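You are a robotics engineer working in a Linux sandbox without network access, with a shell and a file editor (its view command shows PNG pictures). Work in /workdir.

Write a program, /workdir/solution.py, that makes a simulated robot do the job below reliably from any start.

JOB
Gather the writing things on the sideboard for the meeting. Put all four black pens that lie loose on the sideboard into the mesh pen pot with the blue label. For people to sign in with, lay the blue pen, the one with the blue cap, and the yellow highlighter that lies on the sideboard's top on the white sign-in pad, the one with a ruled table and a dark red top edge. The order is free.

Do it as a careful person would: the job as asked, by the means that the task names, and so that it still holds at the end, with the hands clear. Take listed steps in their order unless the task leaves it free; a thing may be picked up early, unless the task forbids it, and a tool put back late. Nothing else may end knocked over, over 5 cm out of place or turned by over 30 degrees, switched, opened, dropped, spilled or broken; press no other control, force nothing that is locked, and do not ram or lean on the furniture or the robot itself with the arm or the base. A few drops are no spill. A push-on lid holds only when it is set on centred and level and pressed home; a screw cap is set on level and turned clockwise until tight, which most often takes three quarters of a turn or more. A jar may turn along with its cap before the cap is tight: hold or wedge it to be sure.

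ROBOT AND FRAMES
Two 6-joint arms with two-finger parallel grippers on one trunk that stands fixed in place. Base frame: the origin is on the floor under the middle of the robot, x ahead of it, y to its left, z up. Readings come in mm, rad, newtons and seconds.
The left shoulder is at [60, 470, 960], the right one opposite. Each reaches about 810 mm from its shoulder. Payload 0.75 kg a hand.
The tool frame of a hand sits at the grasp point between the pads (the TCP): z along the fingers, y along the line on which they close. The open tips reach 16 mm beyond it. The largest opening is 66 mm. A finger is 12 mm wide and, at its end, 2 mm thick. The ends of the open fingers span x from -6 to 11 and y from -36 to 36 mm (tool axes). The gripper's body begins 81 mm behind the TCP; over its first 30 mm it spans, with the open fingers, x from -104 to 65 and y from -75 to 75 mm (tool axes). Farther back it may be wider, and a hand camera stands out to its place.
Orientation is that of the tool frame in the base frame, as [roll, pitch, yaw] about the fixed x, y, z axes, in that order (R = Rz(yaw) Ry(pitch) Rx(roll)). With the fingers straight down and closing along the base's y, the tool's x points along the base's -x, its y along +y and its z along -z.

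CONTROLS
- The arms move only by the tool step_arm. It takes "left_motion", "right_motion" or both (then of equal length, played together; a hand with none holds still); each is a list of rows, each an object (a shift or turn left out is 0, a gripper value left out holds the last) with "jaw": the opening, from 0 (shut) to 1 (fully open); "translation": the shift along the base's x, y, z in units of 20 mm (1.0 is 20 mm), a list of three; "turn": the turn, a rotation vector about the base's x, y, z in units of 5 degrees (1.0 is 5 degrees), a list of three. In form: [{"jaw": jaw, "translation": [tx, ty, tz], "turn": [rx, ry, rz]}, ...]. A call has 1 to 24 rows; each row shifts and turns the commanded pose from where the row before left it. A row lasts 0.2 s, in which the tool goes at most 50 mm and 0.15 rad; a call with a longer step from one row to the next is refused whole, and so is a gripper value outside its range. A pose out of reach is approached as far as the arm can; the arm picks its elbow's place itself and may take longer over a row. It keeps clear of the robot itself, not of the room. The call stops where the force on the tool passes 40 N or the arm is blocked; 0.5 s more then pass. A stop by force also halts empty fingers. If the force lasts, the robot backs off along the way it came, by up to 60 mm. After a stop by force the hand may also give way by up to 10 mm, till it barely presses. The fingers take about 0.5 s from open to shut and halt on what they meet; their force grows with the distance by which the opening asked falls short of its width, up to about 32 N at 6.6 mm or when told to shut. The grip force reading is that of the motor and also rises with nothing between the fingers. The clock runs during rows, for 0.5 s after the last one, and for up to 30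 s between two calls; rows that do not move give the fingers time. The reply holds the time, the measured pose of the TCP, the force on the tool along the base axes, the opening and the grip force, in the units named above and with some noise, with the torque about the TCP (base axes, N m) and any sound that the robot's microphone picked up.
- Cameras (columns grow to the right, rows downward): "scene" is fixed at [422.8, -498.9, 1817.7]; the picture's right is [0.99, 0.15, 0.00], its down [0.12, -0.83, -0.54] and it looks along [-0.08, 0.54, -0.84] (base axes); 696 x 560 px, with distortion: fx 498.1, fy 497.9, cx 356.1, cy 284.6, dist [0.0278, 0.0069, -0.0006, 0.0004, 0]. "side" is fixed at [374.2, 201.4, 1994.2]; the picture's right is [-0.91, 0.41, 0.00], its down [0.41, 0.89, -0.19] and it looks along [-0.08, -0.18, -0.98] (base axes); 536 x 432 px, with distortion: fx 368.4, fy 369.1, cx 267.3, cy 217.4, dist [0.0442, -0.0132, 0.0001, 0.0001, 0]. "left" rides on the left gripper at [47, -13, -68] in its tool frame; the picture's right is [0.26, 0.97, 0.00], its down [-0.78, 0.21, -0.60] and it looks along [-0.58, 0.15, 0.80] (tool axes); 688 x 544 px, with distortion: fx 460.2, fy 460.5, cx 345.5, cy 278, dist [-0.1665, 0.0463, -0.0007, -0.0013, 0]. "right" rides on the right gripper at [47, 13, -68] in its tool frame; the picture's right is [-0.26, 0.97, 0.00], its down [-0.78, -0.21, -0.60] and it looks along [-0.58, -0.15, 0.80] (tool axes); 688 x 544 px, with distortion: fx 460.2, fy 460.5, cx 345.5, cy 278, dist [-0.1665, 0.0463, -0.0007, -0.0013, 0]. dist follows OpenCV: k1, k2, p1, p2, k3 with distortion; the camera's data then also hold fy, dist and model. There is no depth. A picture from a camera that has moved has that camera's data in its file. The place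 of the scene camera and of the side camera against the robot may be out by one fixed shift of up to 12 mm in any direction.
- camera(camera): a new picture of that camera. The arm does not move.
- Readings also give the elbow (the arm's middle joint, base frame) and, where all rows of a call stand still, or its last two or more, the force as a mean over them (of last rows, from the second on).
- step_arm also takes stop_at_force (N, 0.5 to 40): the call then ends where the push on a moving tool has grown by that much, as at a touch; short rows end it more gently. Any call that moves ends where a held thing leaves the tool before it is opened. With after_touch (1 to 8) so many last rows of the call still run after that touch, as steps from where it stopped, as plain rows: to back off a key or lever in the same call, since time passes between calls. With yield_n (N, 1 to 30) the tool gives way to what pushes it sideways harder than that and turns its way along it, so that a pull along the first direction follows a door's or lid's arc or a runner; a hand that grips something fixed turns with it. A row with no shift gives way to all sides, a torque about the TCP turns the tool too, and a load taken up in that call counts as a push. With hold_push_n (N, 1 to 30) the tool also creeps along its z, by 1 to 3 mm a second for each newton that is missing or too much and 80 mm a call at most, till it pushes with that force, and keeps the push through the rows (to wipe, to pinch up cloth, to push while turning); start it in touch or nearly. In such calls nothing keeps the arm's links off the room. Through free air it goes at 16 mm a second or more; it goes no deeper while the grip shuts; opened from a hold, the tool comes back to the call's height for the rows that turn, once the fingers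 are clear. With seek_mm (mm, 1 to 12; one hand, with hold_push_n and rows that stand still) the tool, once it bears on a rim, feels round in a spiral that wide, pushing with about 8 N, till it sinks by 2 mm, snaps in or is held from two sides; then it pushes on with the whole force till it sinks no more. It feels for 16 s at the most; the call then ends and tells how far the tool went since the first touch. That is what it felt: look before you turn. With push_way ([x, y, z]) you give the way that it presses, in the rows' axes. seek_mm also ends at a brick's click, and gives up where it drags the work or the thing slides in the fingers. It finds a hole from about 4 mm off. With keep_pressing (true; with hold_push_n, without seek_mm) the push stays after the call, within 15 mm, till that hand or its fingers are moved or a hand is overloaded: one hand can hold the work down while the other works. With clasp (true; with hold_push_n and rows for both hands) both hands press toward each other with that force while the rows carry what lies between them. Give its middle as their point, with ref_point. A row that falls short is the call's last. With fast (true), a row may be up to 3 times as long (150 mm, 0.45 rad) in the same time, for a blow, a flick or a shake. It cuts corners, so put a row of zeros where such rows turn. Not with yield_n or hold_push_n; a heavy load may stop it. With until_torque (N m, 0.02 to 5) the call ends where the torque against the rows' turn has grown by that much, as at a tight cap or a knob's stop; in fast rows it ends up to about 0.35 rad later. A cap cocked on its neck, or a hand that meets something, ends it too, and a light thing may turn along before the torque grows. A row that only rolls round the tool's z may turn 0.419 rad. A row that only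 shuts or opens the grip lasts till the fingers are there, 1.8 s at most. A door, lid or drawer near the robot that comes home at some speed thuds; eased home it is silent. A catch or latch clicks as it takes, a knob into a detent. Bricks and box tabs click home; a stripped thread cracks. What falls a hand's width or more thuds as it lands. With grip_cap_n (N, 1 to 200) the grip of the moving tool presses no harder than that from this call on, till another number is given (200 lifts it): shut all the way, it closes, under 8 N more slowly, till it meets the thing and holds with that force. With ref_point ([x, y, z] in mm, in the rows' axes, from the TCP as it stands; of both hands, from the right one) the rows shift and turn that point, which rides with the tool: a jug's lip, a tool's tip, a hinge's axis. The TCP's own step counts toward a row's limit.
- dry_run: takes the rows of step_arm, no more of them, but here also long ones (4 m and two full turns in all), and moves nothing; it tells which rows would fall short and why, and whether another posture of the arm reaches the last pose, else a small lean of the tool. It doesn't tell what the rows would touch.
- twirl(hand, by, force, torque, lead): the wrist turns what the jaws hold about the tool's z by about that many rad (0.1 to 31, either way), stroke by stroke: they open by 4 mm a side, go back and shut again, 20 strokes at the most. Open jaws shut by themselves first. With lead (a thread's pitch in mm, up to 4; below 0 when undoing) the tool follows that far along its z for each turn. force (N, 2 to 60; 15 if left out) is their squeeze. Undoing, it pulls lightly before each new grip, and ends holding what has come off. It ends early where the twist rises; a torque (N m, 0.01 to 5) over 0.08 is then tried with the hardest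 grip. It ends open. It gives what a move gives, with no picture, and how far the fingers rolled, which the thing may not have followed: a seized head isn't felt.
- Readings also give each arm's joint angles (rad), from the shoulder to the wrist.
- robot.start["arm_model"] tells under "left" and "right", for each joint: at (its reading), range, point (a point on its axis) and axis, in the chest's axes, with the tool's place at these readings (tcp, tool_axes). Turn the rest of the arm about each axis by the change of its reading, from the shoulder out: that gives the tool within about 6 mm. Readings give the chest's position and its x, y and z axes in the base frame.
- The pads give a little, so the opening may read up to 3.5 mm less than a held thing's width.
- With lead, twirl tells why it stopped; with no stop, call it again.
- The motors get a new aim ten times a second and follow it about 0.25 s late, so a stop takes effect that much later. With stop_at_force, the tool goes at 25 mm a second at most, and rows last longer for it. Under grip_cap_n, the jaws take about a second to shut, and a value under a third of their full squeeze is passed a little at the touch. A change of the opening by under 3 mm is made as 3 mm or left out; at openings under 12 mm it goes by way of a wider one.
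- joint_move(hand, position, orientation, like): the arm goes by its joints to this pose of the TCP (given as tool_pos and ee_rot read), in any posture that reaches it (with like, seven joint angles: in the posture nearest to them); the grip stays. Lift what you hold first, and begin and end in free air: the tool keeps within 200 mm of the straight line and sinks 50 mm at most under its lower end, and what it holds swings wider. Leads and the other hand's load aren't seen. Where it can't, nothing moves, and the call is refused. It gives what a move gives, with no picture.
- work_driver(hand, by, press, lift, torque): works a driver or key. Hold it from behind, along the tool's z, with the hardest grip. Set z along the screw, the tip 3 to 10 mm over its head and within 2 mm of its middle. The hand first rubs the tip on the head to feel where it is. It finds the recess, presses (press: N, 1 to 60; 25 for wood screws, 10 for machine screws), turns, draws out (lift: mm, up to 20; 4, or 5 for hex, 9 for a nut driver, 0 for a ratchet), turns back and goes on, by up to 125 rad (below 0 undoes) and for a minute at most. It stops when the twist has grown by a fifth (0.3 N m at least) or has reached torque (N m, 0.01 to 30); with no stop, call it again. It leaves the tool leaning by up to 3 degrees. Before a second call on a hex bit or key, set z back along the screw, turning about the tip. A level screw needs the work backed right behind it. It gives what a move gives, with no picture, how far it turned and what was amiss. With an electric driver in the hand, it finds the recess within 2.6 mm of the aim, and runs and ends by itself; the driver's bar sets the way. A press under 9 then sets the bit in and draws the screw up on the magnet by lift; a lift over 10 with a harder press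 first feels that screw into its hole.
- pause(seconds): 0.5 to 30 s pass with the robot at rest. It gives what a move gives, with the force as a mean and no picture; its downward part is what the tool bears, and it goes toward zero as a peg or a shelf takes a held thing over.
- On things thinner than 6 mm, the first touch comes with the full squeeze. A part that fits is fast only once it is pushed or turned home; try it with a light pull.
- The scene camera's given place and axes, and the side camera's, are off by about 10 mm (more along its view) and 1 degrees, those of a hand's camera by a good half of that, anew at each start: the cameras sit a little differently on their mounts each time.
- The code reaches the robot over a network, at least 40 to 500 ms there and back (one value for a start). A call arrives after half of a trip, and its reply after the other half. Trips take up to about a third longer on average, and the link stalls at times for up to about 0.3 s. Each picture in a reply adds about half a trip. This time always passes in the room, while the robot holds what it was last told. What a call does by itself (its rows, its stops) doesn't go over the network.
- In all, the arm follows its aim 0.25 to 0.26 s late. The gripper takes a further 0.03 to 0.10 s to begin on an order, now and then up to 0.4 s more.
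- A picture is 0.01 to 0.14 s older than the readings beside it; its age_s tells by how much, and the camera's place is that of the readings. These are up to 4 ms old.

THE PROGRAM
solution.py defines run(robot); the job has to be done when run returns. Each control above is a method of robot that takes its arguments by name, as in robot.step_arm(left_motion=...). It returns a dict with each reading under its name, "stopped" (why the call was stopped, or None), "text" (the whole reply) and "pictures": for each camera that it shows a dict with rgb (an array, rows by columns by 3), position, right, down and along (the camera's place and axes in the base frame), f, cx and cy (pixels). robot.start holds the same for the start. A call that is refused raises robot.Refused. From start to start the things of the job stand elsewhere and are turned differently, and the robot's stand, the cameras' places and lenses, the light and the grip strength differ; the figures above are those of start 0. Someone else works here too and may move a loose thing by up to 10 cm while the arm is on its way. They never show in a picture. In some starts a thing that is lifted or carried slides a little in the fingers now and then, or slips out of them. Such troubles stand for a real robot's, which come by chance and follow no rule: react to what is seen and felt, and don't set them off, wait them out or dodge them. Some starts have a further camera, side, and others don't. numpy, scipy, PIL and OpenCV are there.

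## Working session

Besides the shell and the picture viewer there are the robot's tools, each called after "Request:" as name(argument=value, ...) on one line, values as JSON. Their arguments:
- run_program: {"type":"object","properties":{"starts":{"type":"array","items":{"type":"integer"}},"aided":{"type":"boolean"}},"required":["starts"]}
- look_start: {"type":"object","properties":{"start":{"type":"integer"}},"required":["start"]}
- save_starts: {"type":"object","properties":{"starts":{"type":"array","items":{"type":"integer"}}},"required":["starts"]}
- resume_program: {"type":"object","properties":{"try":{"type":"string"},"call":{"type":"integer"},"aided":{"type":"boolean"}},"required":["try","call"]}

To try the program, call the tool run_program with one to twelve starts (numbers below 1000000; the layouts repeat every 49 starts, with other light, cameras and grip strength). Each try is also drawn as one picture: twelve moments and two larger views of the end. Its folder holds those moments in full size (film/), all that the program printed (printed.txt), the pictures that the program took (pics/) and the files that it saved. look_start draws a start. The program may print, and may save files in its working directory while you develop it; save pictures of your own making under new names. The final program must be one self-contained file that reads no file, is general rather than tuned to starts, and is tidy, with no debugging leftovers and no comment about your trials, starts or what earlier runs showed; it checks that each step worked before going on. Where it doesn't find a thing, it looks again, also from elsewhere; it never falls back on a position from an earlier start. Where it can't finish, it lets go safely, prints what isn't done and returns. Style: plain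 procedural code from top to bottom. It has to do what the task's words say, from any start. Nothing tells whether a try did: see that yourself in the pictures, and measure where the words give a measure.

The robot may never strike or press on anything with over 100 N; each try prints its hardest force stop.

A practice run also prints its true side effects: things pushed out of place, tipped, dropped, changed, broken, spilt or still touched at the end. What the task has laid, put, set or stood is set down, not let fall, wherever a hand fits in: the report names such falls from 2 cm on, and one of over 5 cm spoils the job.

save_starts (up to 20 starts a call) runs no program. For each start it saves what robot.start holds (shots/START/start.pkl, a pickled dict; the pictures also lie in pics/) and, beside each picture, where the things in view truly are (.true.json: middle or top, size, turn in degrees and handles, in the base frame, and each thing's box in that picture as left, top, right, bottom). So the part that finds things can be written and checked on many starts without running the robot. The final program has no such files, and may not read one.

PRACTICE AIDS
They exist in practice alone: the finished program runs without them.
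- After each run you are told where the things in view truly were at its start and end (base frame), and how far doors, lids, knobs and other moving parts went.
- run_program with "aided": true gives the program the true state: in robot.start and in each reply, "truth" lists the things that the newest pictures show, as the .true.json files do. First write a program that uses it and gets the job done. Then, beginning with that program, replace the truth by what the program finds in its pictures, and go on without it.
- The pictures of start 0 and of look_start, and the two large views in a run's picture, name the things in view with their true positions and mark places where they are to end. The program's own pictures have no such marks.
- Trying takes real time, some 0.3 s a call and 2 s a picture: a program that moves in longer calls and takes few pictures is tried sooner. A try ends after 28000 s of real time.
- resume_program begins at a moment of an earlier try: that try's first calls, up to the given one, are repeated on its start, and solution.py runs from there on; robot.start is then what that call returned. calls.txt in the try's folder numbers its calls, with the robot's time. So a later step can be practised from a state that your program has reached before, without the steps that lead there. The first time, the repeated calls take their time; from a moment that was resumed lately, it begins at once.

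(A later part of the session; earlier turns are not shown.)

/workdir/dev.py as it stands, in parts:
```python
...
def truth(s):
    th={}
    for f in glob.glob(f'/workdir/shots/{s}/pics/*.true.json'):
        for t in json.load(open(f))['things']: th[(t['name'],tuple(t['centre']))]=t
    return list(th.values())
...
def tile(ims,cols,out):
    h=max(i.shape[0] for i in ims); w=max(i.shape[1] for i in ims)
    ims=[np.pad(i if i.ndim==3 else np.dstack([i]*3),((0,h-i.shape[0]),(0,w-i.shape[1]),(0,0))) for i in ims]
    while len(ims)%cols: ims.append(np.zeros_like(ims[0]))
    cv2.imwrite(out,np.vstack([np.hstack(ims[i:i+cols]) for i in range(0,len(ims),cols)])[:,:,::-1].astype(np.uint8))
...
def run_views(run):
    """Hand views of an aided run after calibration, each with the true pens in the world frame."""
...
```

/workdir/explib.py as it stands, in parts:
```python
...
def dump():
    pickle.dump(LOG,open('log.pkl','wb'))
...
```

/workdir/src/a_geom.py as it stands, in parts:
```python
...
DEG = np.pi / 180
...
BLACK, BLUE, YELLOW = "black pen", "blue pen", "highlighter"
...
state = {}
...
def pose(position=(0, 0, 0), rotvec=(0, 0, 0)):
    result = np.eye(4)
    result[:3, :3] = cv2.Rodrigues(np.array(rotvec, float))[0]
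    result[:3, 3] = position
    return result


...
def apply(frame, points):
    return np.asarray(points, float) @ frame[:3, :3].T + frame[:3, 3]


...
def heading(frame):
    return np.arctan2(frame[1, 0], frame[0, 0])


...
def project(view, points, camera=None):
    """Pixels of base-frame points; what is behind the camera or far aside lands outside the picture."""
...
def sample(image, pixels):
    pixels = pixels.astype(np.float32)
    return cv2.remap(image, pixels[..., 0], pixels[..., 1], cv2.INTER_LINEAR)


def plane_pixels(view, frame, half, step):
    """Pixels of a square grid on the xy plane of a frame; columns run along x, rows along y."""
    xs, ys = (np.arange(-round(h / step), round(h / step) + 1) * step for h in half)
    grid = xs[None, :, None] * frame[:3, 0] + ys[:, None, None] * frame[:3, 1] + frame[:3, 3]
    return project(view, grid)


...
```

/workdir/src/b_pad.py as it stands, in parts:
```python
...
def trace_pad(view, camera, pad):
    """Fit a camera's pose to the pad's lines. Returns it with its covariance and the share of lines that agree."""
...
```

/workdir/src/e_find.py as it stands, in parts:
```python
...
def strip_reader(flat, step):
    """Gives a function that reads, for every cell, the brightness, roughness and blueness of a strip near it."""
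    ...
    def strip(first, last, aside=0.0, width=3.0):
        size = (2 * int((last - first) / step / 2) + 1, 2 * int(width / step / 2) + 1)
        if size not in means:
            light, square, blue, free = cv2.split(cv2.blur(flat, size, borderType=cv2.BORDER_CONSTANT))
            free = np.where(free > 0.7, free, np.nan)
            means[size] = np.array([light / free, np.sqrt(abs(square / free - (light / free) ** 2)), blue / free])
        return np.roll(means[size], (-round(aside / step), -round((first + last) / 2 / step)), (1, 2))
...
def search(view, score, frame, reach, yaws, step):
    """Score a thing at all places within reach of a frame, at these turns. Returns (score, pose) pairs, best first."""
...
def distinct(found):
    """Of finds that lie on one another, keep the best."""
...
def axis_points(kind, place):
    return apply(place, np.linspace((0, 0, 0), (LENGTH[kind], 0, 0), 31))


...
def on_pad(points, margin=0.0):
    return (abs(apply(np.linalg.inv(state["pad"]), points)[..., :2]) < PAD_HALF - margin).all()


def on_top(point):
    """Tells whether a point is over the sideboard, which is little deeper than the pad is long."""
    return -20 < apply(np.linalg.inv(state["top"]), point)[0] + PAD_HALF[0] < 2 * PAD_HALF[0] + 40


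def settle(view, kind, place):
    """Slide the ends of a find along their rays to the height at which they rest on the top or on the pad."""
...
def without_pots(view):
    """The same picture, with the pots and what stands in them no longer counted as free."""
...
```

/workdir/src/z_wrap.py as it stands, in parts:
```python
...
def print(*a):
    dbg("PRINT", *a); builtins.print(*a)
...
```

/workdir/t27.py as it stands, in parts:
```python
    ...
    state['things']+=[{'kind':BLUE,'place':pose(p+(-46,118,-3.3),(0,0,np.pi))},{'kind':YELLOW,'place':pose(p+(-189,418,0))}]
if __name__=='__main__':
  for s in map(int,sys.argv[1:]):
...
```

View /workdir/v/a.png

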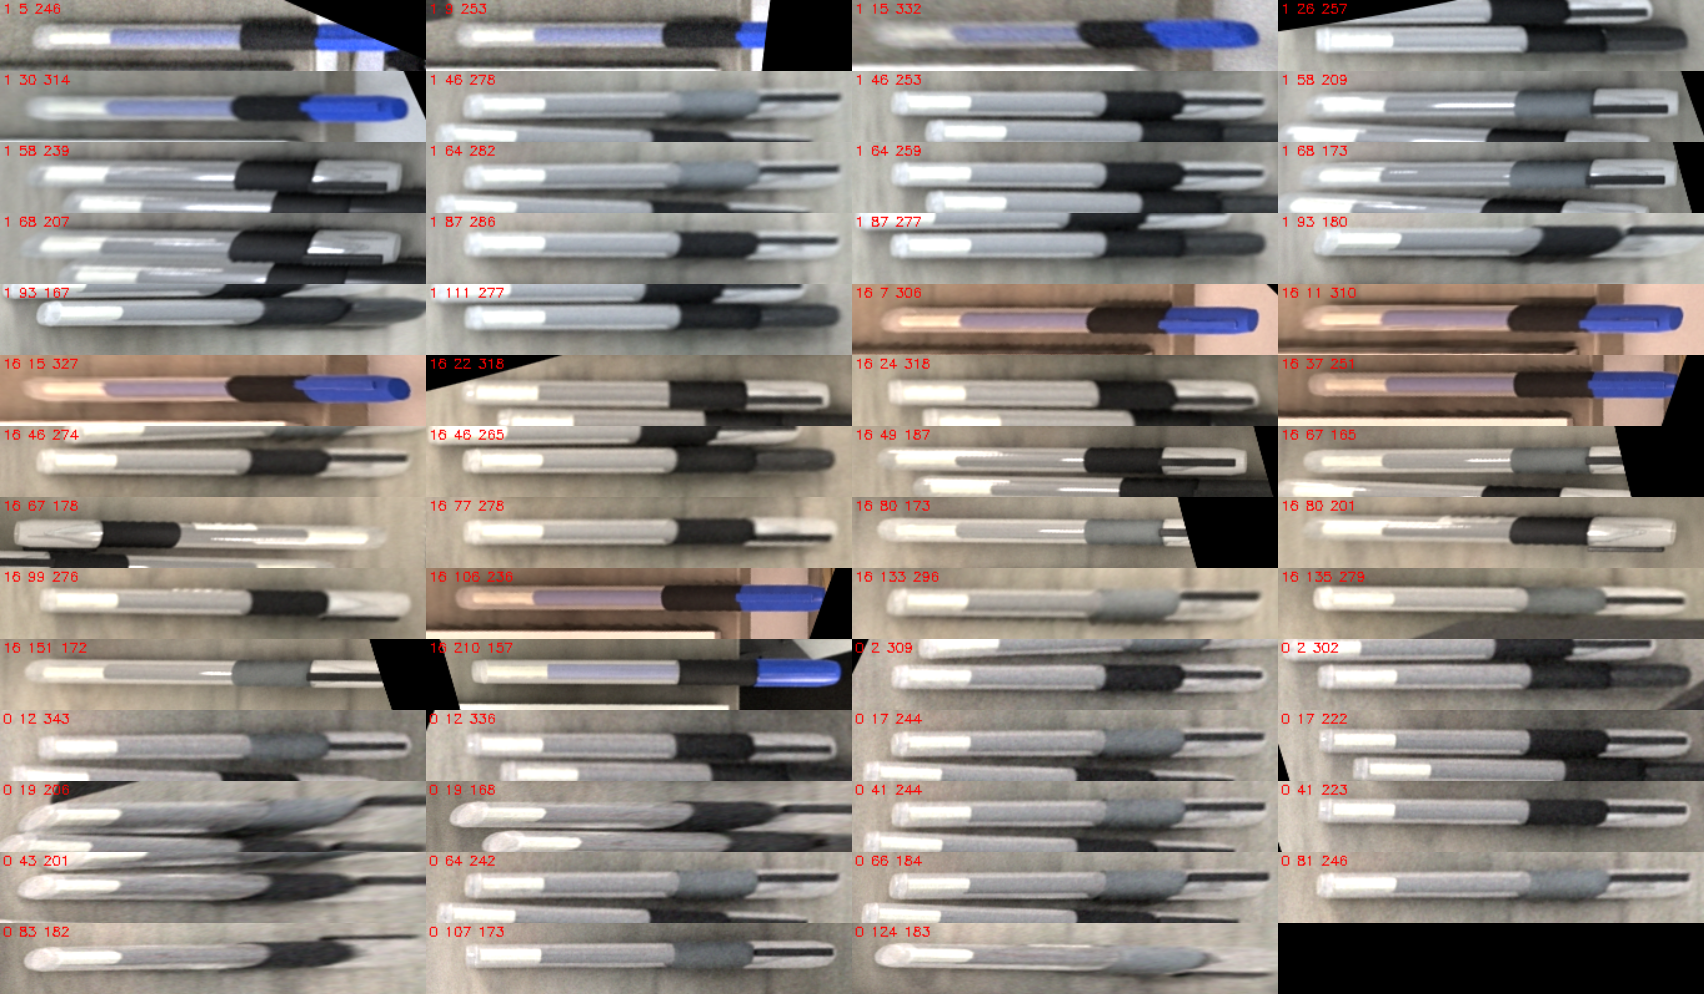

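View /workdir/v/pad.png

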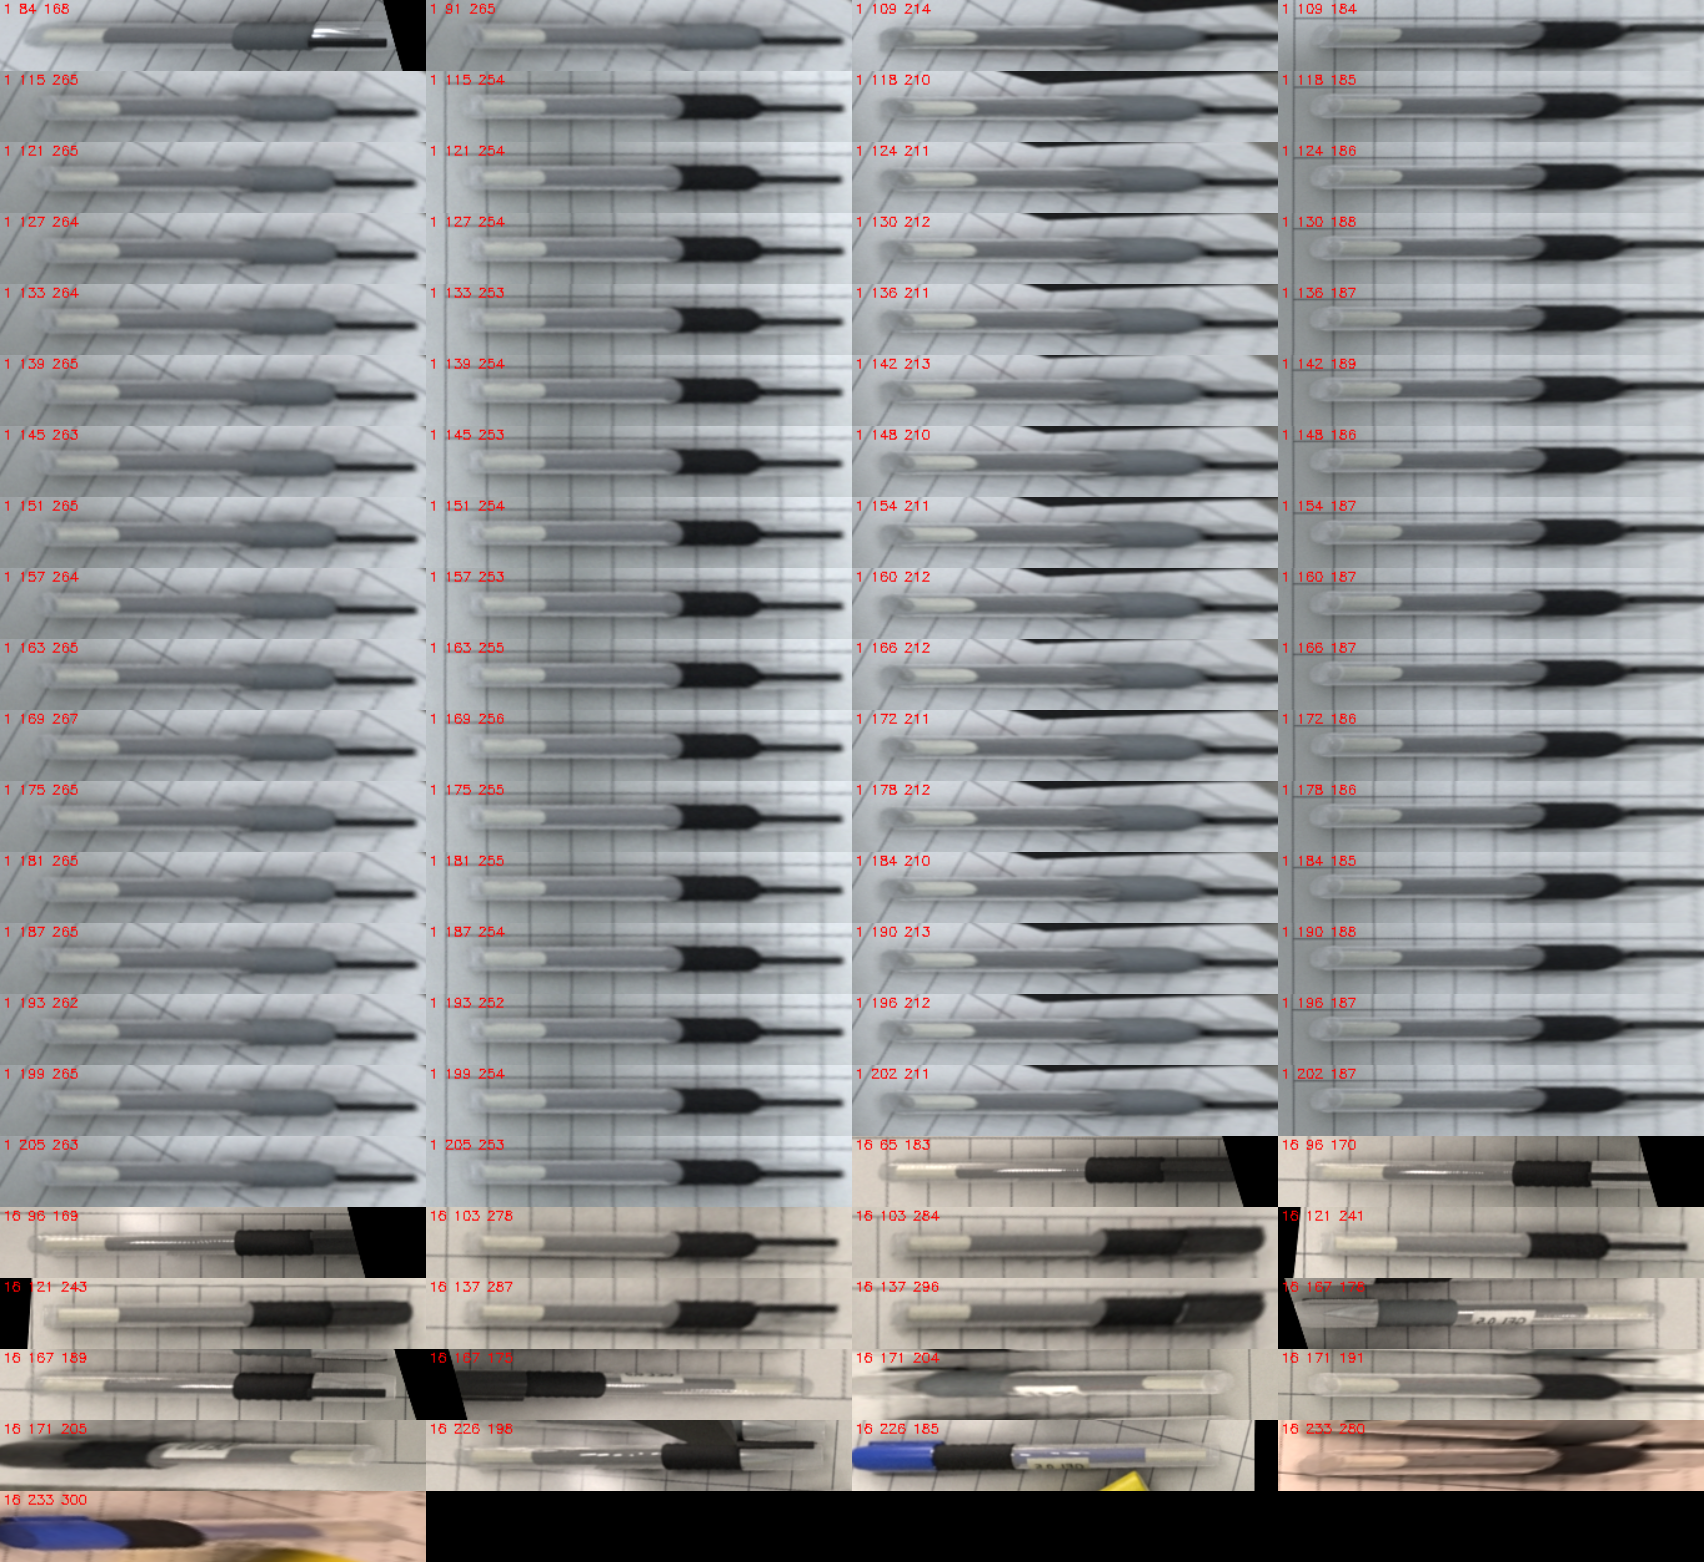

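```bash
cd /workdir; cat > mkset.py <<'EOF'
from dev import *
out=[]
T={'A':(-47,-154,0.6),'B':(-61,-166,0),'C':(-41,-190,0),'D':(-30,-205,-2),'blue':(-113,118,180)}
def keep(v):
    return {k:(x.astype(np.uint8) if k=='free' else x) for k,x in v.items() if k not in ('log','layers')}
if 'old' in sys.argv:
  for v in pickle.load(open('views.pkl','rb')):
    s=int(v['run'].split('start')[1]); pot=np.array([t for t in truth(s) if t['name']=='blue-labelled pen pot'][0]['centre'])
    v['free']=v['free'].astype(np.float32); pad=v['pad']
    cam,cov,sh=trace_pad(v,v['pose'],pad)
    if sh>0.85 and np.sqrt(np.diag(cov))[:3].max()<1.5: v['pose']=cam
    v['top']=pad@pose((0,0,-8)); v['pots']=[{'at':pot[:2],'full':True},{'at':apply(pad,(143,-148,0))[:2],'full':True}]
    v['pens']=[v['top']@pose((x,y,4.7),(0,0,a*DEG))@pose((-67,0,0)) for x,y,a in T.values()]
    out.append(keep(v))
  pickle.dump(out,open('set_old.pkl','wb'))
for run in sys.argv[1:]:
    if run=='old': continue
    out=[]
    for v in run_views(run):
        if run=='009_start1' and v['i']>125: continue
        pens=[]
        for p in v['pens']:
            q=p@pose((134,0,0),(0,0,np.pi))
            d=[min([np.linalg.norm(apply(x,(131,0,0))-c) for c in v['caps']],default=99) for x in (p,q)]
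            pens.append(q if d[1]<8 and d[0]>d[1] else p)
        v['pens']=pens; out.append(keep(v))
    pickle.dump(out,open(f'set_{run}.pkl','wb')); print(run,len(out))
EOF
python mkset.py old 008_start0 009_start1 009_start16 009_start4; ls -la set_*; python - <<'EOF'
import pickle
V=pickle.load(open('/workdir/set_old.pkl','rb'))
import collections
print(collections.Counter((v['run'],v['hand']) for v in V))
EOF
```

```text
008_start0 19
009_start1 35
009_start16 57
009_start4 0
-rw-r--r-- 1 agent agent  28475576 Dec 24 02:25 set_008_start0.pkl
-rw-r--r-- 1 agent agent  52457626 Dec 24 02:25 set_009_start1.pkl
-rw-r--r-- 1 agent agent  85426899 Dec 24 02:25 set_009_start16.pkl
-rw-r--r-- 1 agent agent         5 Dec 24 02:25 set_009_start4.pkl
-rw-r--r-- 1 agent agent 212820482 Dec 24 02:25 set_old.pkl
Counter({('006_start4', 'right'): 16, ('006_start4', 'left'): 16, ('006_start12', 'right'): 16, ('006_start12', 'left'): 16, ('004_start0', 'right'): 16, ('004_start7', 'right'): 16, ('004_start17', 'right'): 16, ('004_start0', 'left'): 10, ('004_start7', 'left'): 10, ('004_start17', 'left'): 10})
```

```bash
cd /workdir; cat > t29.py <<'EOF'
from dev import *
def colour_layers(view):
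    if "layers" not in view:
        red, green, blue = cv2.split(np.log(cv2.medianBlur(np.ascontiguousarray(view["rgb"]), 5).astype(np.float32) + 8))
        light = (red + green + blue) / 3
        view["layers"] = np.dstack([light, light ** 2, blue - red, np.ones_like(red)]) * view["free"][..., None]
    return view["layers"]
STR={'stub':(9,26),'refill':(35,52),'rest':(55,76),'grip':(95,107),'wl':(9,26,4.5,1),'wr':(9,26,-4.5,1),'rwl':(35,52,4.5,1),'rwr':(35,52,-4.5,1),
 'rfl':(35,52,7.5),'rfr':(35,52,-7.5),'sfl':(9,26,7.5),'sfr':(9,26,-7.5),'gfl':(95,107,9),'gfr':(95,107,-9),'gl':(95,107,3,1),'gr':(95,107,-3,1),'tail':(-12,-3),'cap':(122,140),'s2':(23,28),'r2':(33,38),'bfl':(55,76,7.5),'bfr':(55,76,-7.5)}
def lenient(strip):
    stub,refill,grip=strip(9,26),strip(35,52),strip(95,107)
    wall=np.maximum(strip(9,26,-4.5,1)[0],strip(9,26,4.5,1)[0]); side=np.minimum(strip(35,52,-7.5)[0],strip(35,52,7.5)[0])
    flank=np.fmax(*(abs(strip(95,107,s*9)-grip)[[0,2]].T@(1,3) for s in (-1,1))).T
    cues=[(stub[0]-refill[0])/0.2,np.maximum(stub[0]-wall,side-refill[0])/0.15,(refill[0]-grip[0]+0.05)/0.15,flank/0.2,(1.1-stub[0]+refill[0])/0.2]
    return np.clip(np.min(cues,axis=0),-1,1)+0.4-2*(refill[1]+stub[1]+grip[1])+0.5*(stub[0]-wall).clip(0,0.3)+0.5*(strip(23,28)[0]-strip(33,38)[0]).clip(0,0.4)
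def feats(v,p):
    flat=sample(colour_layers(v),plane_pixels(v,p,(160,15),1.5)); st=strip_reader(flat,1.5); r,c=flat.shape[0]//2,flat.shape[1]//2
    return {k:st(*a)[:,r,c] for k,a in STR.items()}
rows=[]
for f in sys.argv[1:]:
  for v in pickle.load(open(f,'rb')):
    v['free']=v['free'].astype(np.float32); state.update(pad=v['pad'],top=v['top'],table=v['top'][2,3],pots=v['pots'])
    w=without_pots(v); cam=v['pose'][:3,3]; ray=v['pose'][:3,:3]@np.array([0,-0.05,1])
    if ray[2]>-0.3: continue
    mid=cam+ray*(state['table']-cam[2])/ray[2]
    if np.linalg.norm(mid-cam)>520: continue
    fr=pose((*mid[:2],state['table']+7))
    found=distinct(search(w,lenient,fr,200,np.arange(0,360,3)*DEG,1.5))[:12]
    got=set()
    for val,p in found:
        p=settle(w,BLACK,p); lab=0
        if not on_top(apply(p,(70,0,0))): continue
        for j,t in enumerate(v['pens']):
            e=apply(np.linalg.inv(t),apply(p,[(20,0,0),(100,0,0)]))-[(20,0,0),(100,0,0)]
            if (abs(e[:,:2])<(14,5.5)).all(): lab=1; got.add(j)
        rows.append(dict(run=v['run'],i=v['i'],lab=lab,val=val,p=p,d=np.linalg.norm(cam-apply(p,(60,0,0))),onpad=on_pad(apply(p,(60,0,0))),f=feats(w,p),
            im=sample(v['rgb'],plane_pixels(v,p@pose((70,0,0)),(85,14),0.7))))
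    for j,t in enumerate(v['pens']):
        if j not in got and sample(w['free'],project(v,axis_points(BLACK,t))[None])[0][:23].min()>0.99 and np.linalg.norm(t[:2,3]-mid[:2])<195:
            rows.append(dict(run=v['run'],i=v['i'],lab=2,val=0,p=t,d=np.linalg.norm(cam-apply(t,(60,0,0))),onpad=on_pad(apply(t,(60,0,0))),f=feats(w,t),
            im=sample(v['rgb'],plane_pixels(v,t@pose((70,0,0)),(85,14),0.7))))
    v.clear()
pickle.dump(rows,open('rows_'+sys.argv[1],'wb'))
print([sum(r['lab']==k for r in rows) for k in (0,1,2)])
EOF
(time python t29.py set_old.pkl) 2>&1 | grep -v "^$\|user\|sys" & python t29.py set_008_start0.pkl set_009_start1.pkl set_009_start16.pkl; wait
```

```text
[1010, 167, 19]
[1378, 187, 24]
real	4m7.614s
```

```bash
cd /workdir; cat > t30.py <<'EOF'
from dev import *
R=pickle.load(open('rows_set_old.pkl','rb'))+pickle.load(open('rows_set_008_start0.pkl','rb'))
def show(rows,lab):
    ims=[]
    for r in rows:
        im=r['im']; im=np.clip(im*(200/max(np.percentile(im,90),30)),0,255).astype(np.uint8); im=cv2.resize(im,None,fx=1.3,fy=1.3)
        cv2.putText(im,lab(r),(2,10),0,0.35,(255,0,0),1); ims.append(im)
    tile(ims,5,'v/a.png')
if __name__=='__main__':
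    rows=[r for r in R if r['lab']==2]+sorted([r for r in R if r['lab']==0],key=lambda r:-r['val'])[:77]
    show(rows,lambda r:f"{r['lab']} {r['run'][2]}{r['run'][9:]} {r['i']} {r['val']:.2f} {r['d']:.0f}")
    print(np.percentile([r['val'] for r in R if r['lab']==1],[0,2,5,10,25,50]))
EOF
python t30.py
```

```text
[0.62 1.05 1.09 1.16 1.24 1.34]
```

View /workdir/v/a.png

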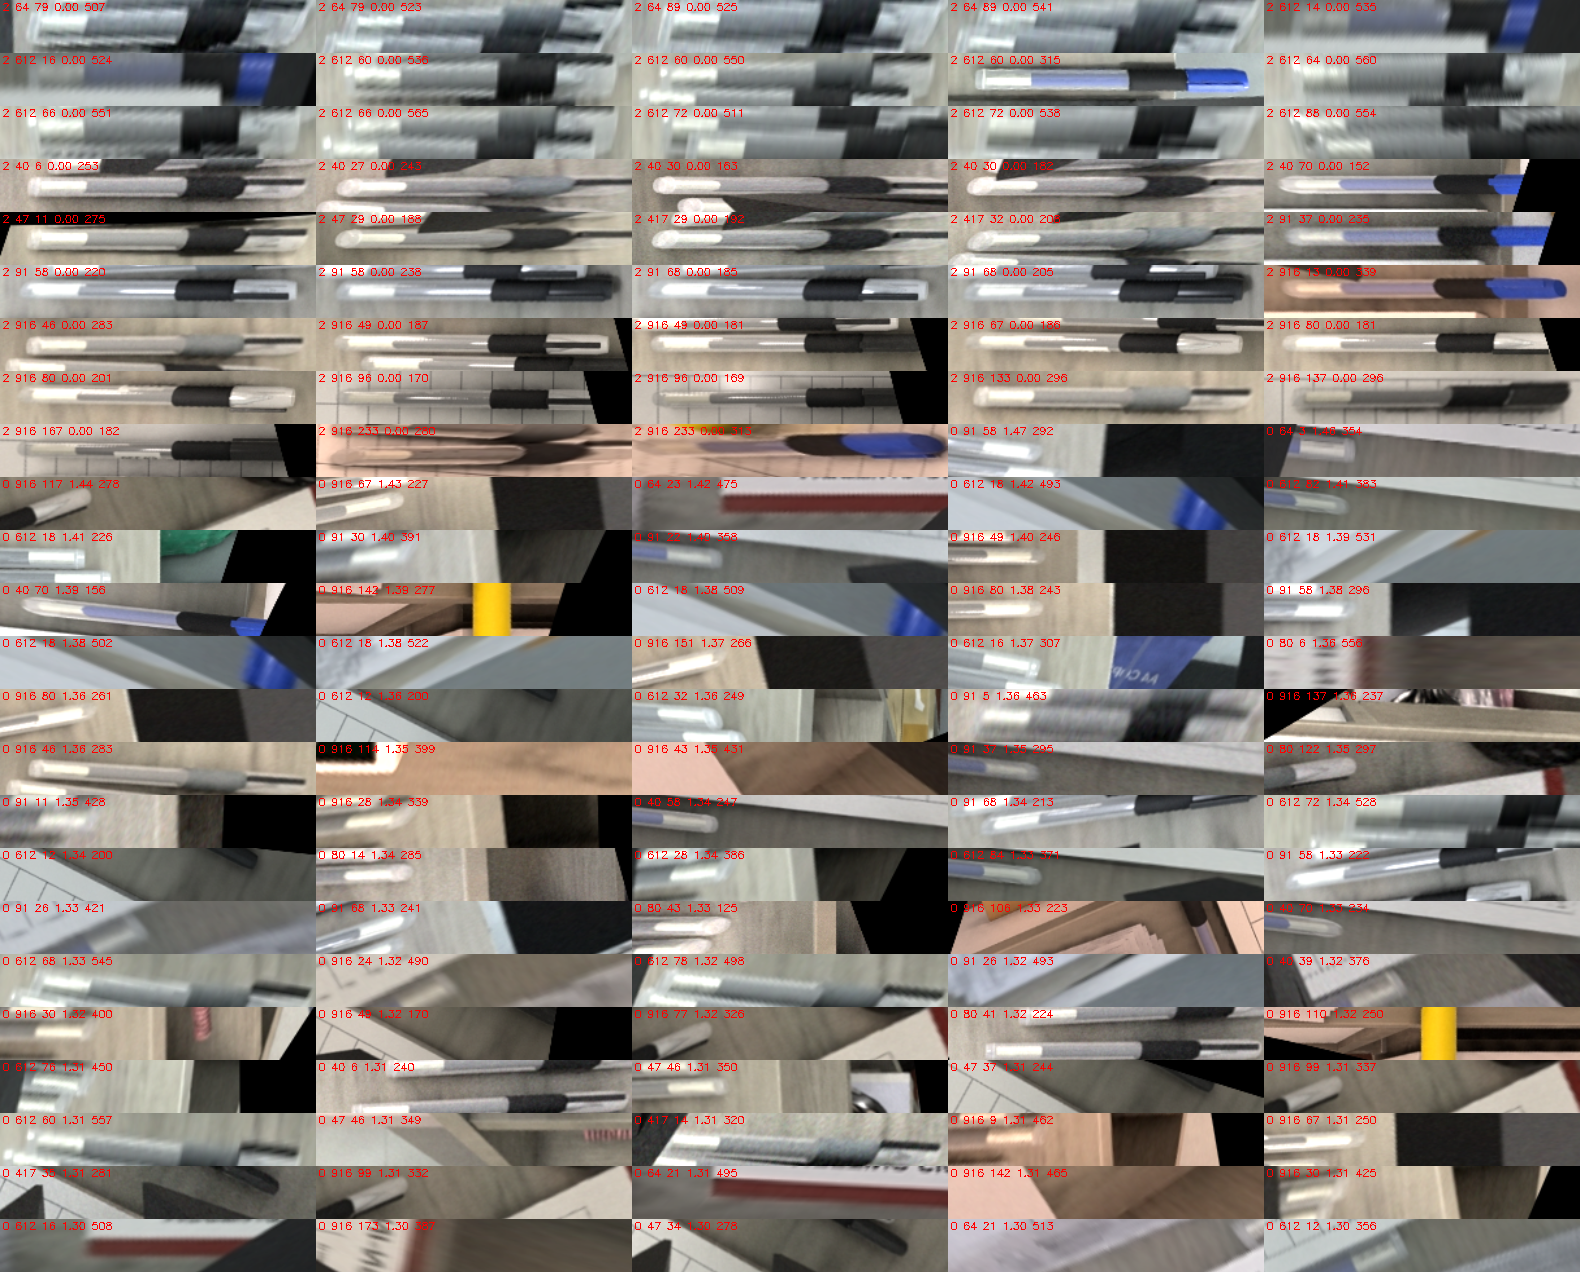

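```bash
cd /workdir; cat > pl.py <<'EOF'
from dev import *
def colour_layers(view):
    if "layers" not in view:
        red, green, blue = cv2.split(np.log(cv2.medianBlur(np.ascontiguousarray(view["rgb"]), 5).astype(np.float32) + 8))
        light = (red + green + blue) / 3
        view["layers"] = np.dstack([light, light ** 2, blue - red, np.ones_like(red)]) * view["free"][..., None]
    return view["layers"]
def pen_outline(strip):
    score = strip(24, 29)[0] - strip(31, 36)[0] + 1
    for side in (-1, 1):
        score += 1.5*(strip(9, 26, side * 1.8, 1.5)[0] - strip(9, 26, side * 3.8, 1.5)[0])
        for first, last, most in ((35, 55, 0.15), (55, 76, 0.15), (95, 107, 0.5)):
            light, _, blue = strip(first, last, side * 3.7, 1.5) - strip(first, last, side * 6.2, 1.5)
            score += np.nan_to_num(np.minimum(3 * blue - (light if first > 80 else -abs(light)), most))
    return score
import dev
dev.colour_layers=colour_layers
SETS=['set_old.pkl','set_008_start0.pkl','set_009_start1.pkl','set_009_start16.pkl']
def each_view(sets=SETS):
  for f in sets:
    for v in pickle.load(open(f,'rb')):
        v['free']=v['free'].astype(np.float32); state.update(pad=v['pad'],top=v['top'],table=v['top'][2,3],pots=v['pots'])
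        yield without_pots(v)
        v.clear()
def crop(v,p): return sample(v['rgb'],plane_pixels(v,p@pose((70,0,0)),(85,14),0.5))
def show(rows,lab,cols=4,marks=True,out='v/a.png',z=1.2):
    ims=[]
    for r in rows:
        im=r['im']; im=np.clip(im*(200/max(np.percentile(im,90),30)),0,255).astype(np.uint8); im=cv2.resize(im,None,fx=z,fy=z)
        if marks:
            for x in (15,45,75,115,160): cv2.circle(im,(int(x*2*z),int(28.5*z)),1,(255,0,255),-1)
        cv2.putText(im,lab(r),(2,10),0,0.35,(255,0,0),1); ims.append(im)
    tile(ims,cols,out)
EOF
cat > t31.py <<'EOF'
from pl import *
rows=[]
for v in each_view():
    cam=v['pose'][:3,3]
    for j,t in enumerate(v['pens']):
        d=np.linalg.norm(cam-apply(t,(60,0,0)))
        if d<400 and sample(v['free'],project(v,axis_points(BLACK,t))[None])[0][1:23].min()>0.99:
            best=max((search(v,pen_outline,t@pose((dx,0,0)),4,np.arange(-3,3.1,0.5)*DEG,0.5)[:1] for dx in (-7,0,7)),key=lambda f:f[0][0] if f else -9)
            if not best: print('none',v['run'],v['i'],j); continue
            val,p=best[0]; e=np.linalg.inv(t)@p
            rows.append(dict(run=v['run'],i=v['i'],j=j,val=val,p=p,e=(e[0,3],e[1,3],heading(e)/DEG),d=d,onpad=on_pad(apply(p,(60,0,0))),im=crop(v,p),ray=apply(np.linalg.inv(p),cam),
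                flat=sample(colour_layers(v),plane_pixels(v,p@pose((70,0,0)),(110,25),0.5))))
pickle.dump(rows,open('pos.pkl','wb')); print(len(rows))
show(rows[::len(rows)//92+1],lambda r:f"{r['run'][2]}{r['run'][9:]} {r['i']} {r['val']:.2f} {r['d']:.0f} {np.round(r['e'],1)}")
EOF
time python t31.py
```

```text
319
real	1m6.473s
user	0m55.193s
sys	0m9.217s
```

View /workdir/v/a.png

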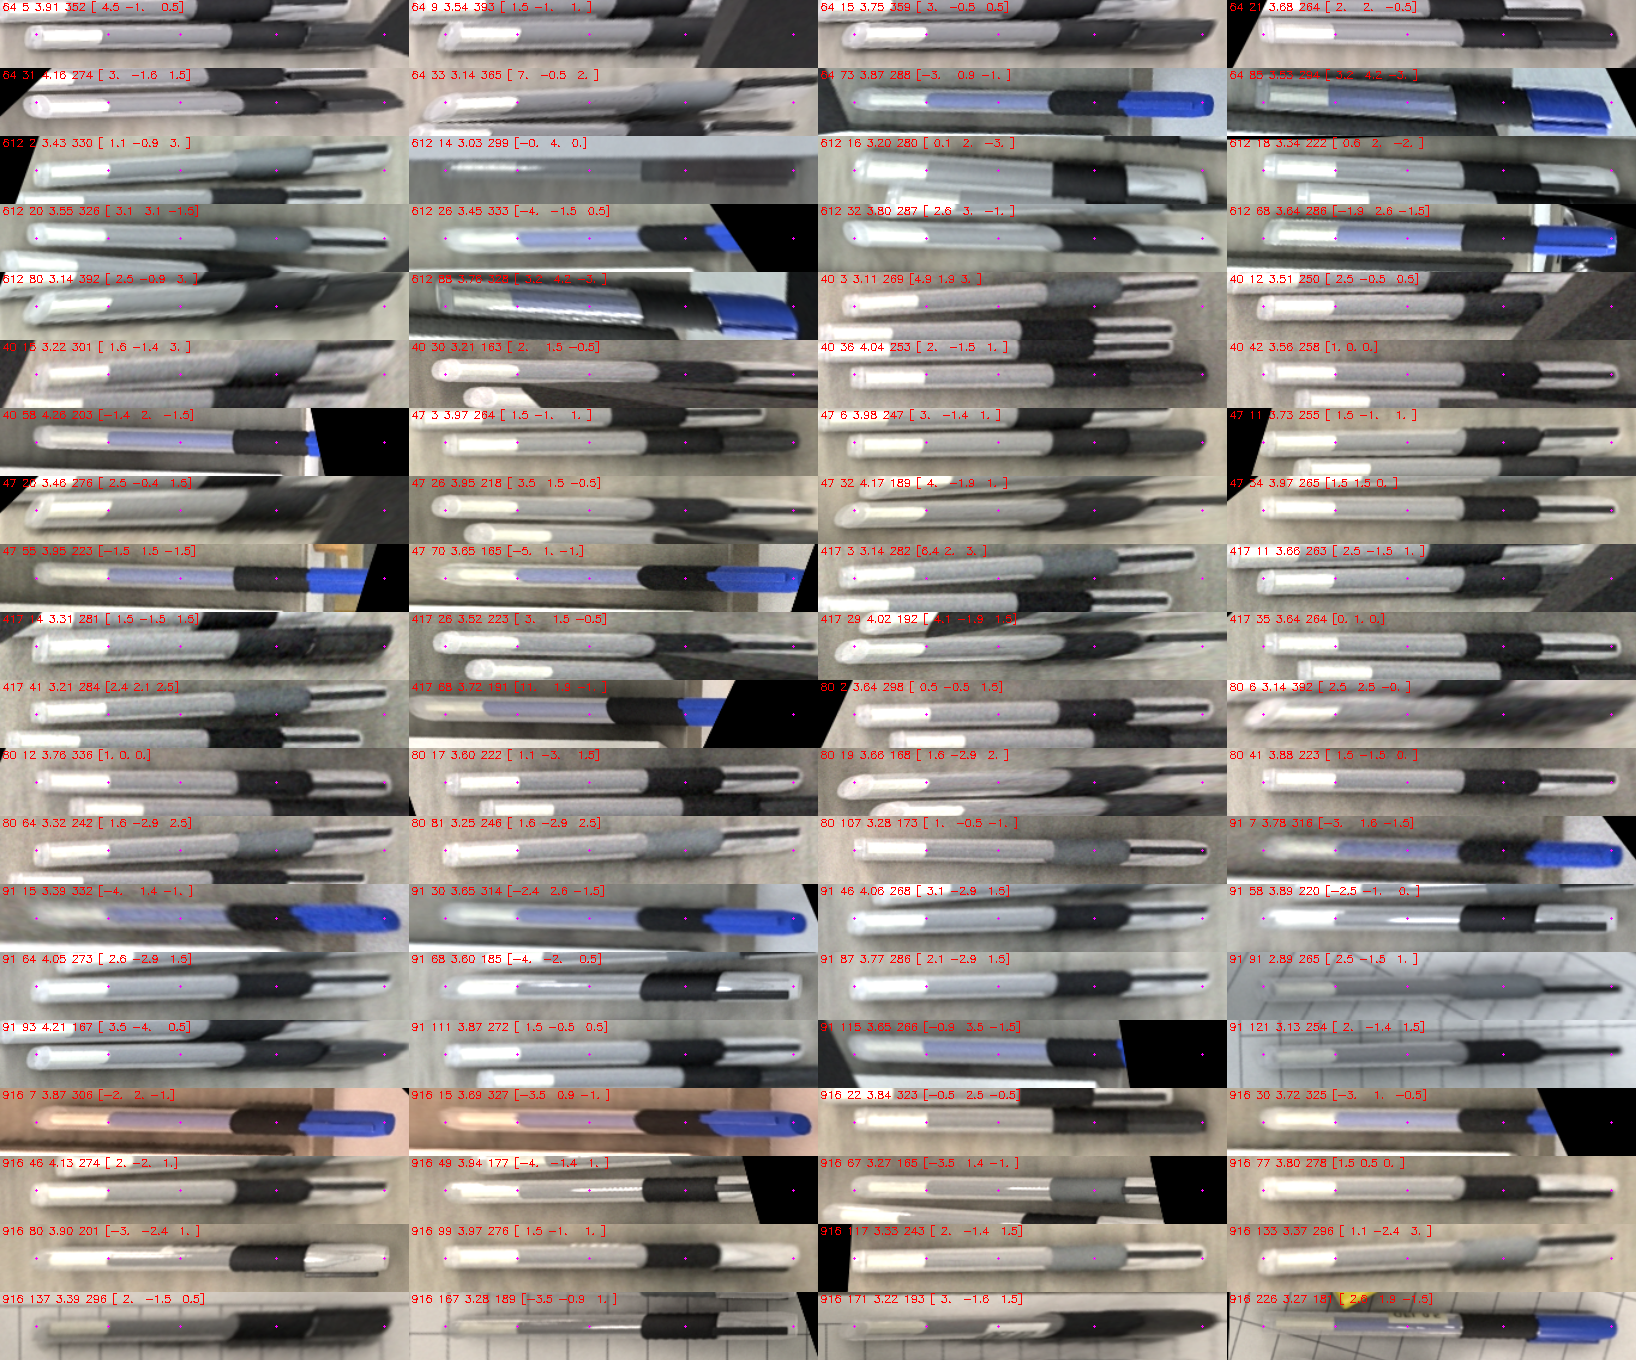

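```bash
cd /workdir; cat >> pl.py <<'EOF'
def centre_pen(view, place):
    """Move a find onto the line about which the picture is mirrored. Also tells how well it is, for each 10 mm."""
    flat = sample(colour_layers(view), plane_pixels(view, place @ pose((56, 0, 0)), (50, 14), 0.5))
    cuts = flat[:, 1:].reshape(len(flat), 10, -1, 4).mean(2)
    slopes = ndimage.gaussian_filter1d(cuts[..., [0, 2]] / np.maximum(cuts[..., 3:], 0.01) * (1, 2), 1.2, axis=0, order=1)
    slopes *= (ndimage.minimum_filter1d(cuts[..., 3], 5, axis=0) > 0.5)[..., None] / np.hypot(np.linalg.norm(slopes, axis=2, keepdims=True), 0.04)
    rows, aside = np.arange(-12, 13)[:, None] + len(flat) // 2, np.arange(3, 15)
    mirrored = -(slopes[rows + aside] * slopes[rows - aside]).sum((1, 3)) / 4
    ends = np.array(list(itertools.product(np.arange(-3, 3.1, 0.25), np.arange(-5, 5.1, 0.25))))
    lines = np.linspace(*ends.T, 10, axis=1) * 2 + 12
    fits = ndimage.map_coordinates(mirrored, [lines, np.broadcast_to(np.arange(10), lines.shape)], order=1)
    best = fits.sum(1).argmax()
    first, last = ends[best]
    place = place @ pose((11, first, 0), (0, 0, (last - first) / 90)) @ pose((-11, 0, 0))
    light, _, _, free = sample(colour_layers(view), plane_pixels(view, place @ pose((30, 0, 0)), (16, 1.5), 0.5)).mean(0).T
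    fall = ndimage.gaussian_filter1d(light / np.maximum(free, 0.01), 4, order=1)
    return place @ pose(((fall[12:-12].argmin() - 20) / 2, 0, 0)), fits[best]
EOF
cat > t31.py <<'EOF'
from pl import *
rows=[]; rng=np.random.default_rng(0)
for v in each_view():
    cam=v['pose'][:3,3]
    for j,t in enumerate(v['pens']):
        d=np.linalg.norm(cam-apply(t,(60,0,0)))
        if d<400 and sample(v['free'],project(v,axis_points(BLACK,t))[None])[0][1:23].min()>0.99:
            t0=time.time(); p,fit=centre_pen(v,t); t1=time.time()-t0; p,fit=centre_pen(v,p); e=np.linalg.inv(t)@p
            rows.append(dict(run=v['run'],i=v['i'],j=j,fit=fit,val=fit.mean(),p=p,e=(e[0,3],apply(e,(20,0,0))[1],heading(e)/DEG),d=d,onpad=on_pad(apply(p,(60,0,0))),im=crop(v,p),ray=apply(np.linalg.inv(p),cam)))
pickle.dump(rows,open('pos.pkl','wb')); print(len(rows),t1)
print(np.percentile([r['fit'] for r in rows],[1,5,25,50],axis=0)); print(np.percentile([r['e'] for r in rows],[1,5,25,50,75,95,99],axis=0))
show(sorted(rows,key=lambda r:r['val'])[:40]+rows[::len(rows)//52+1],lambda r:f"{r['run'][2]}{r['run'][9:]} {r['i']} {r['val']:.2f} {r['d']:.0f} {np.round(r['e'],1)}")
EOF
time python t31.py
```

```text
319 0.0021445751190185547
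[[ 0.    0.01 -0.    0.   -0.06 -0.01 -0.28 -0.62 -0.9  -0.65]
 [ 0.32  0.4   0.31  0.11  0.15  0.21 -0.   -0.2  -0.26 -0.23]
 [ 1.05  1.16  0.81  0.74  0.68  0.67  0.67  0.55  0.67  0.53]
 [ 1.53  1.62  1.14  1.    0.94  0.9   0.95  0.96  1.1   1.07]]
[[-4.91 -3.31 -4.72]
 [-4.   -2.23 -2.72]
 [-1.5  -0.88 -0.48]
 [ 1.5   0.    0.  ]
 [ 2.    0.58  0.32]
 [ 3.5   2.57  0.95]
 [ 6.42  4.41  2.81]]
real	0m4.231s
user	0m3.738s
sys	0m0.539s
```

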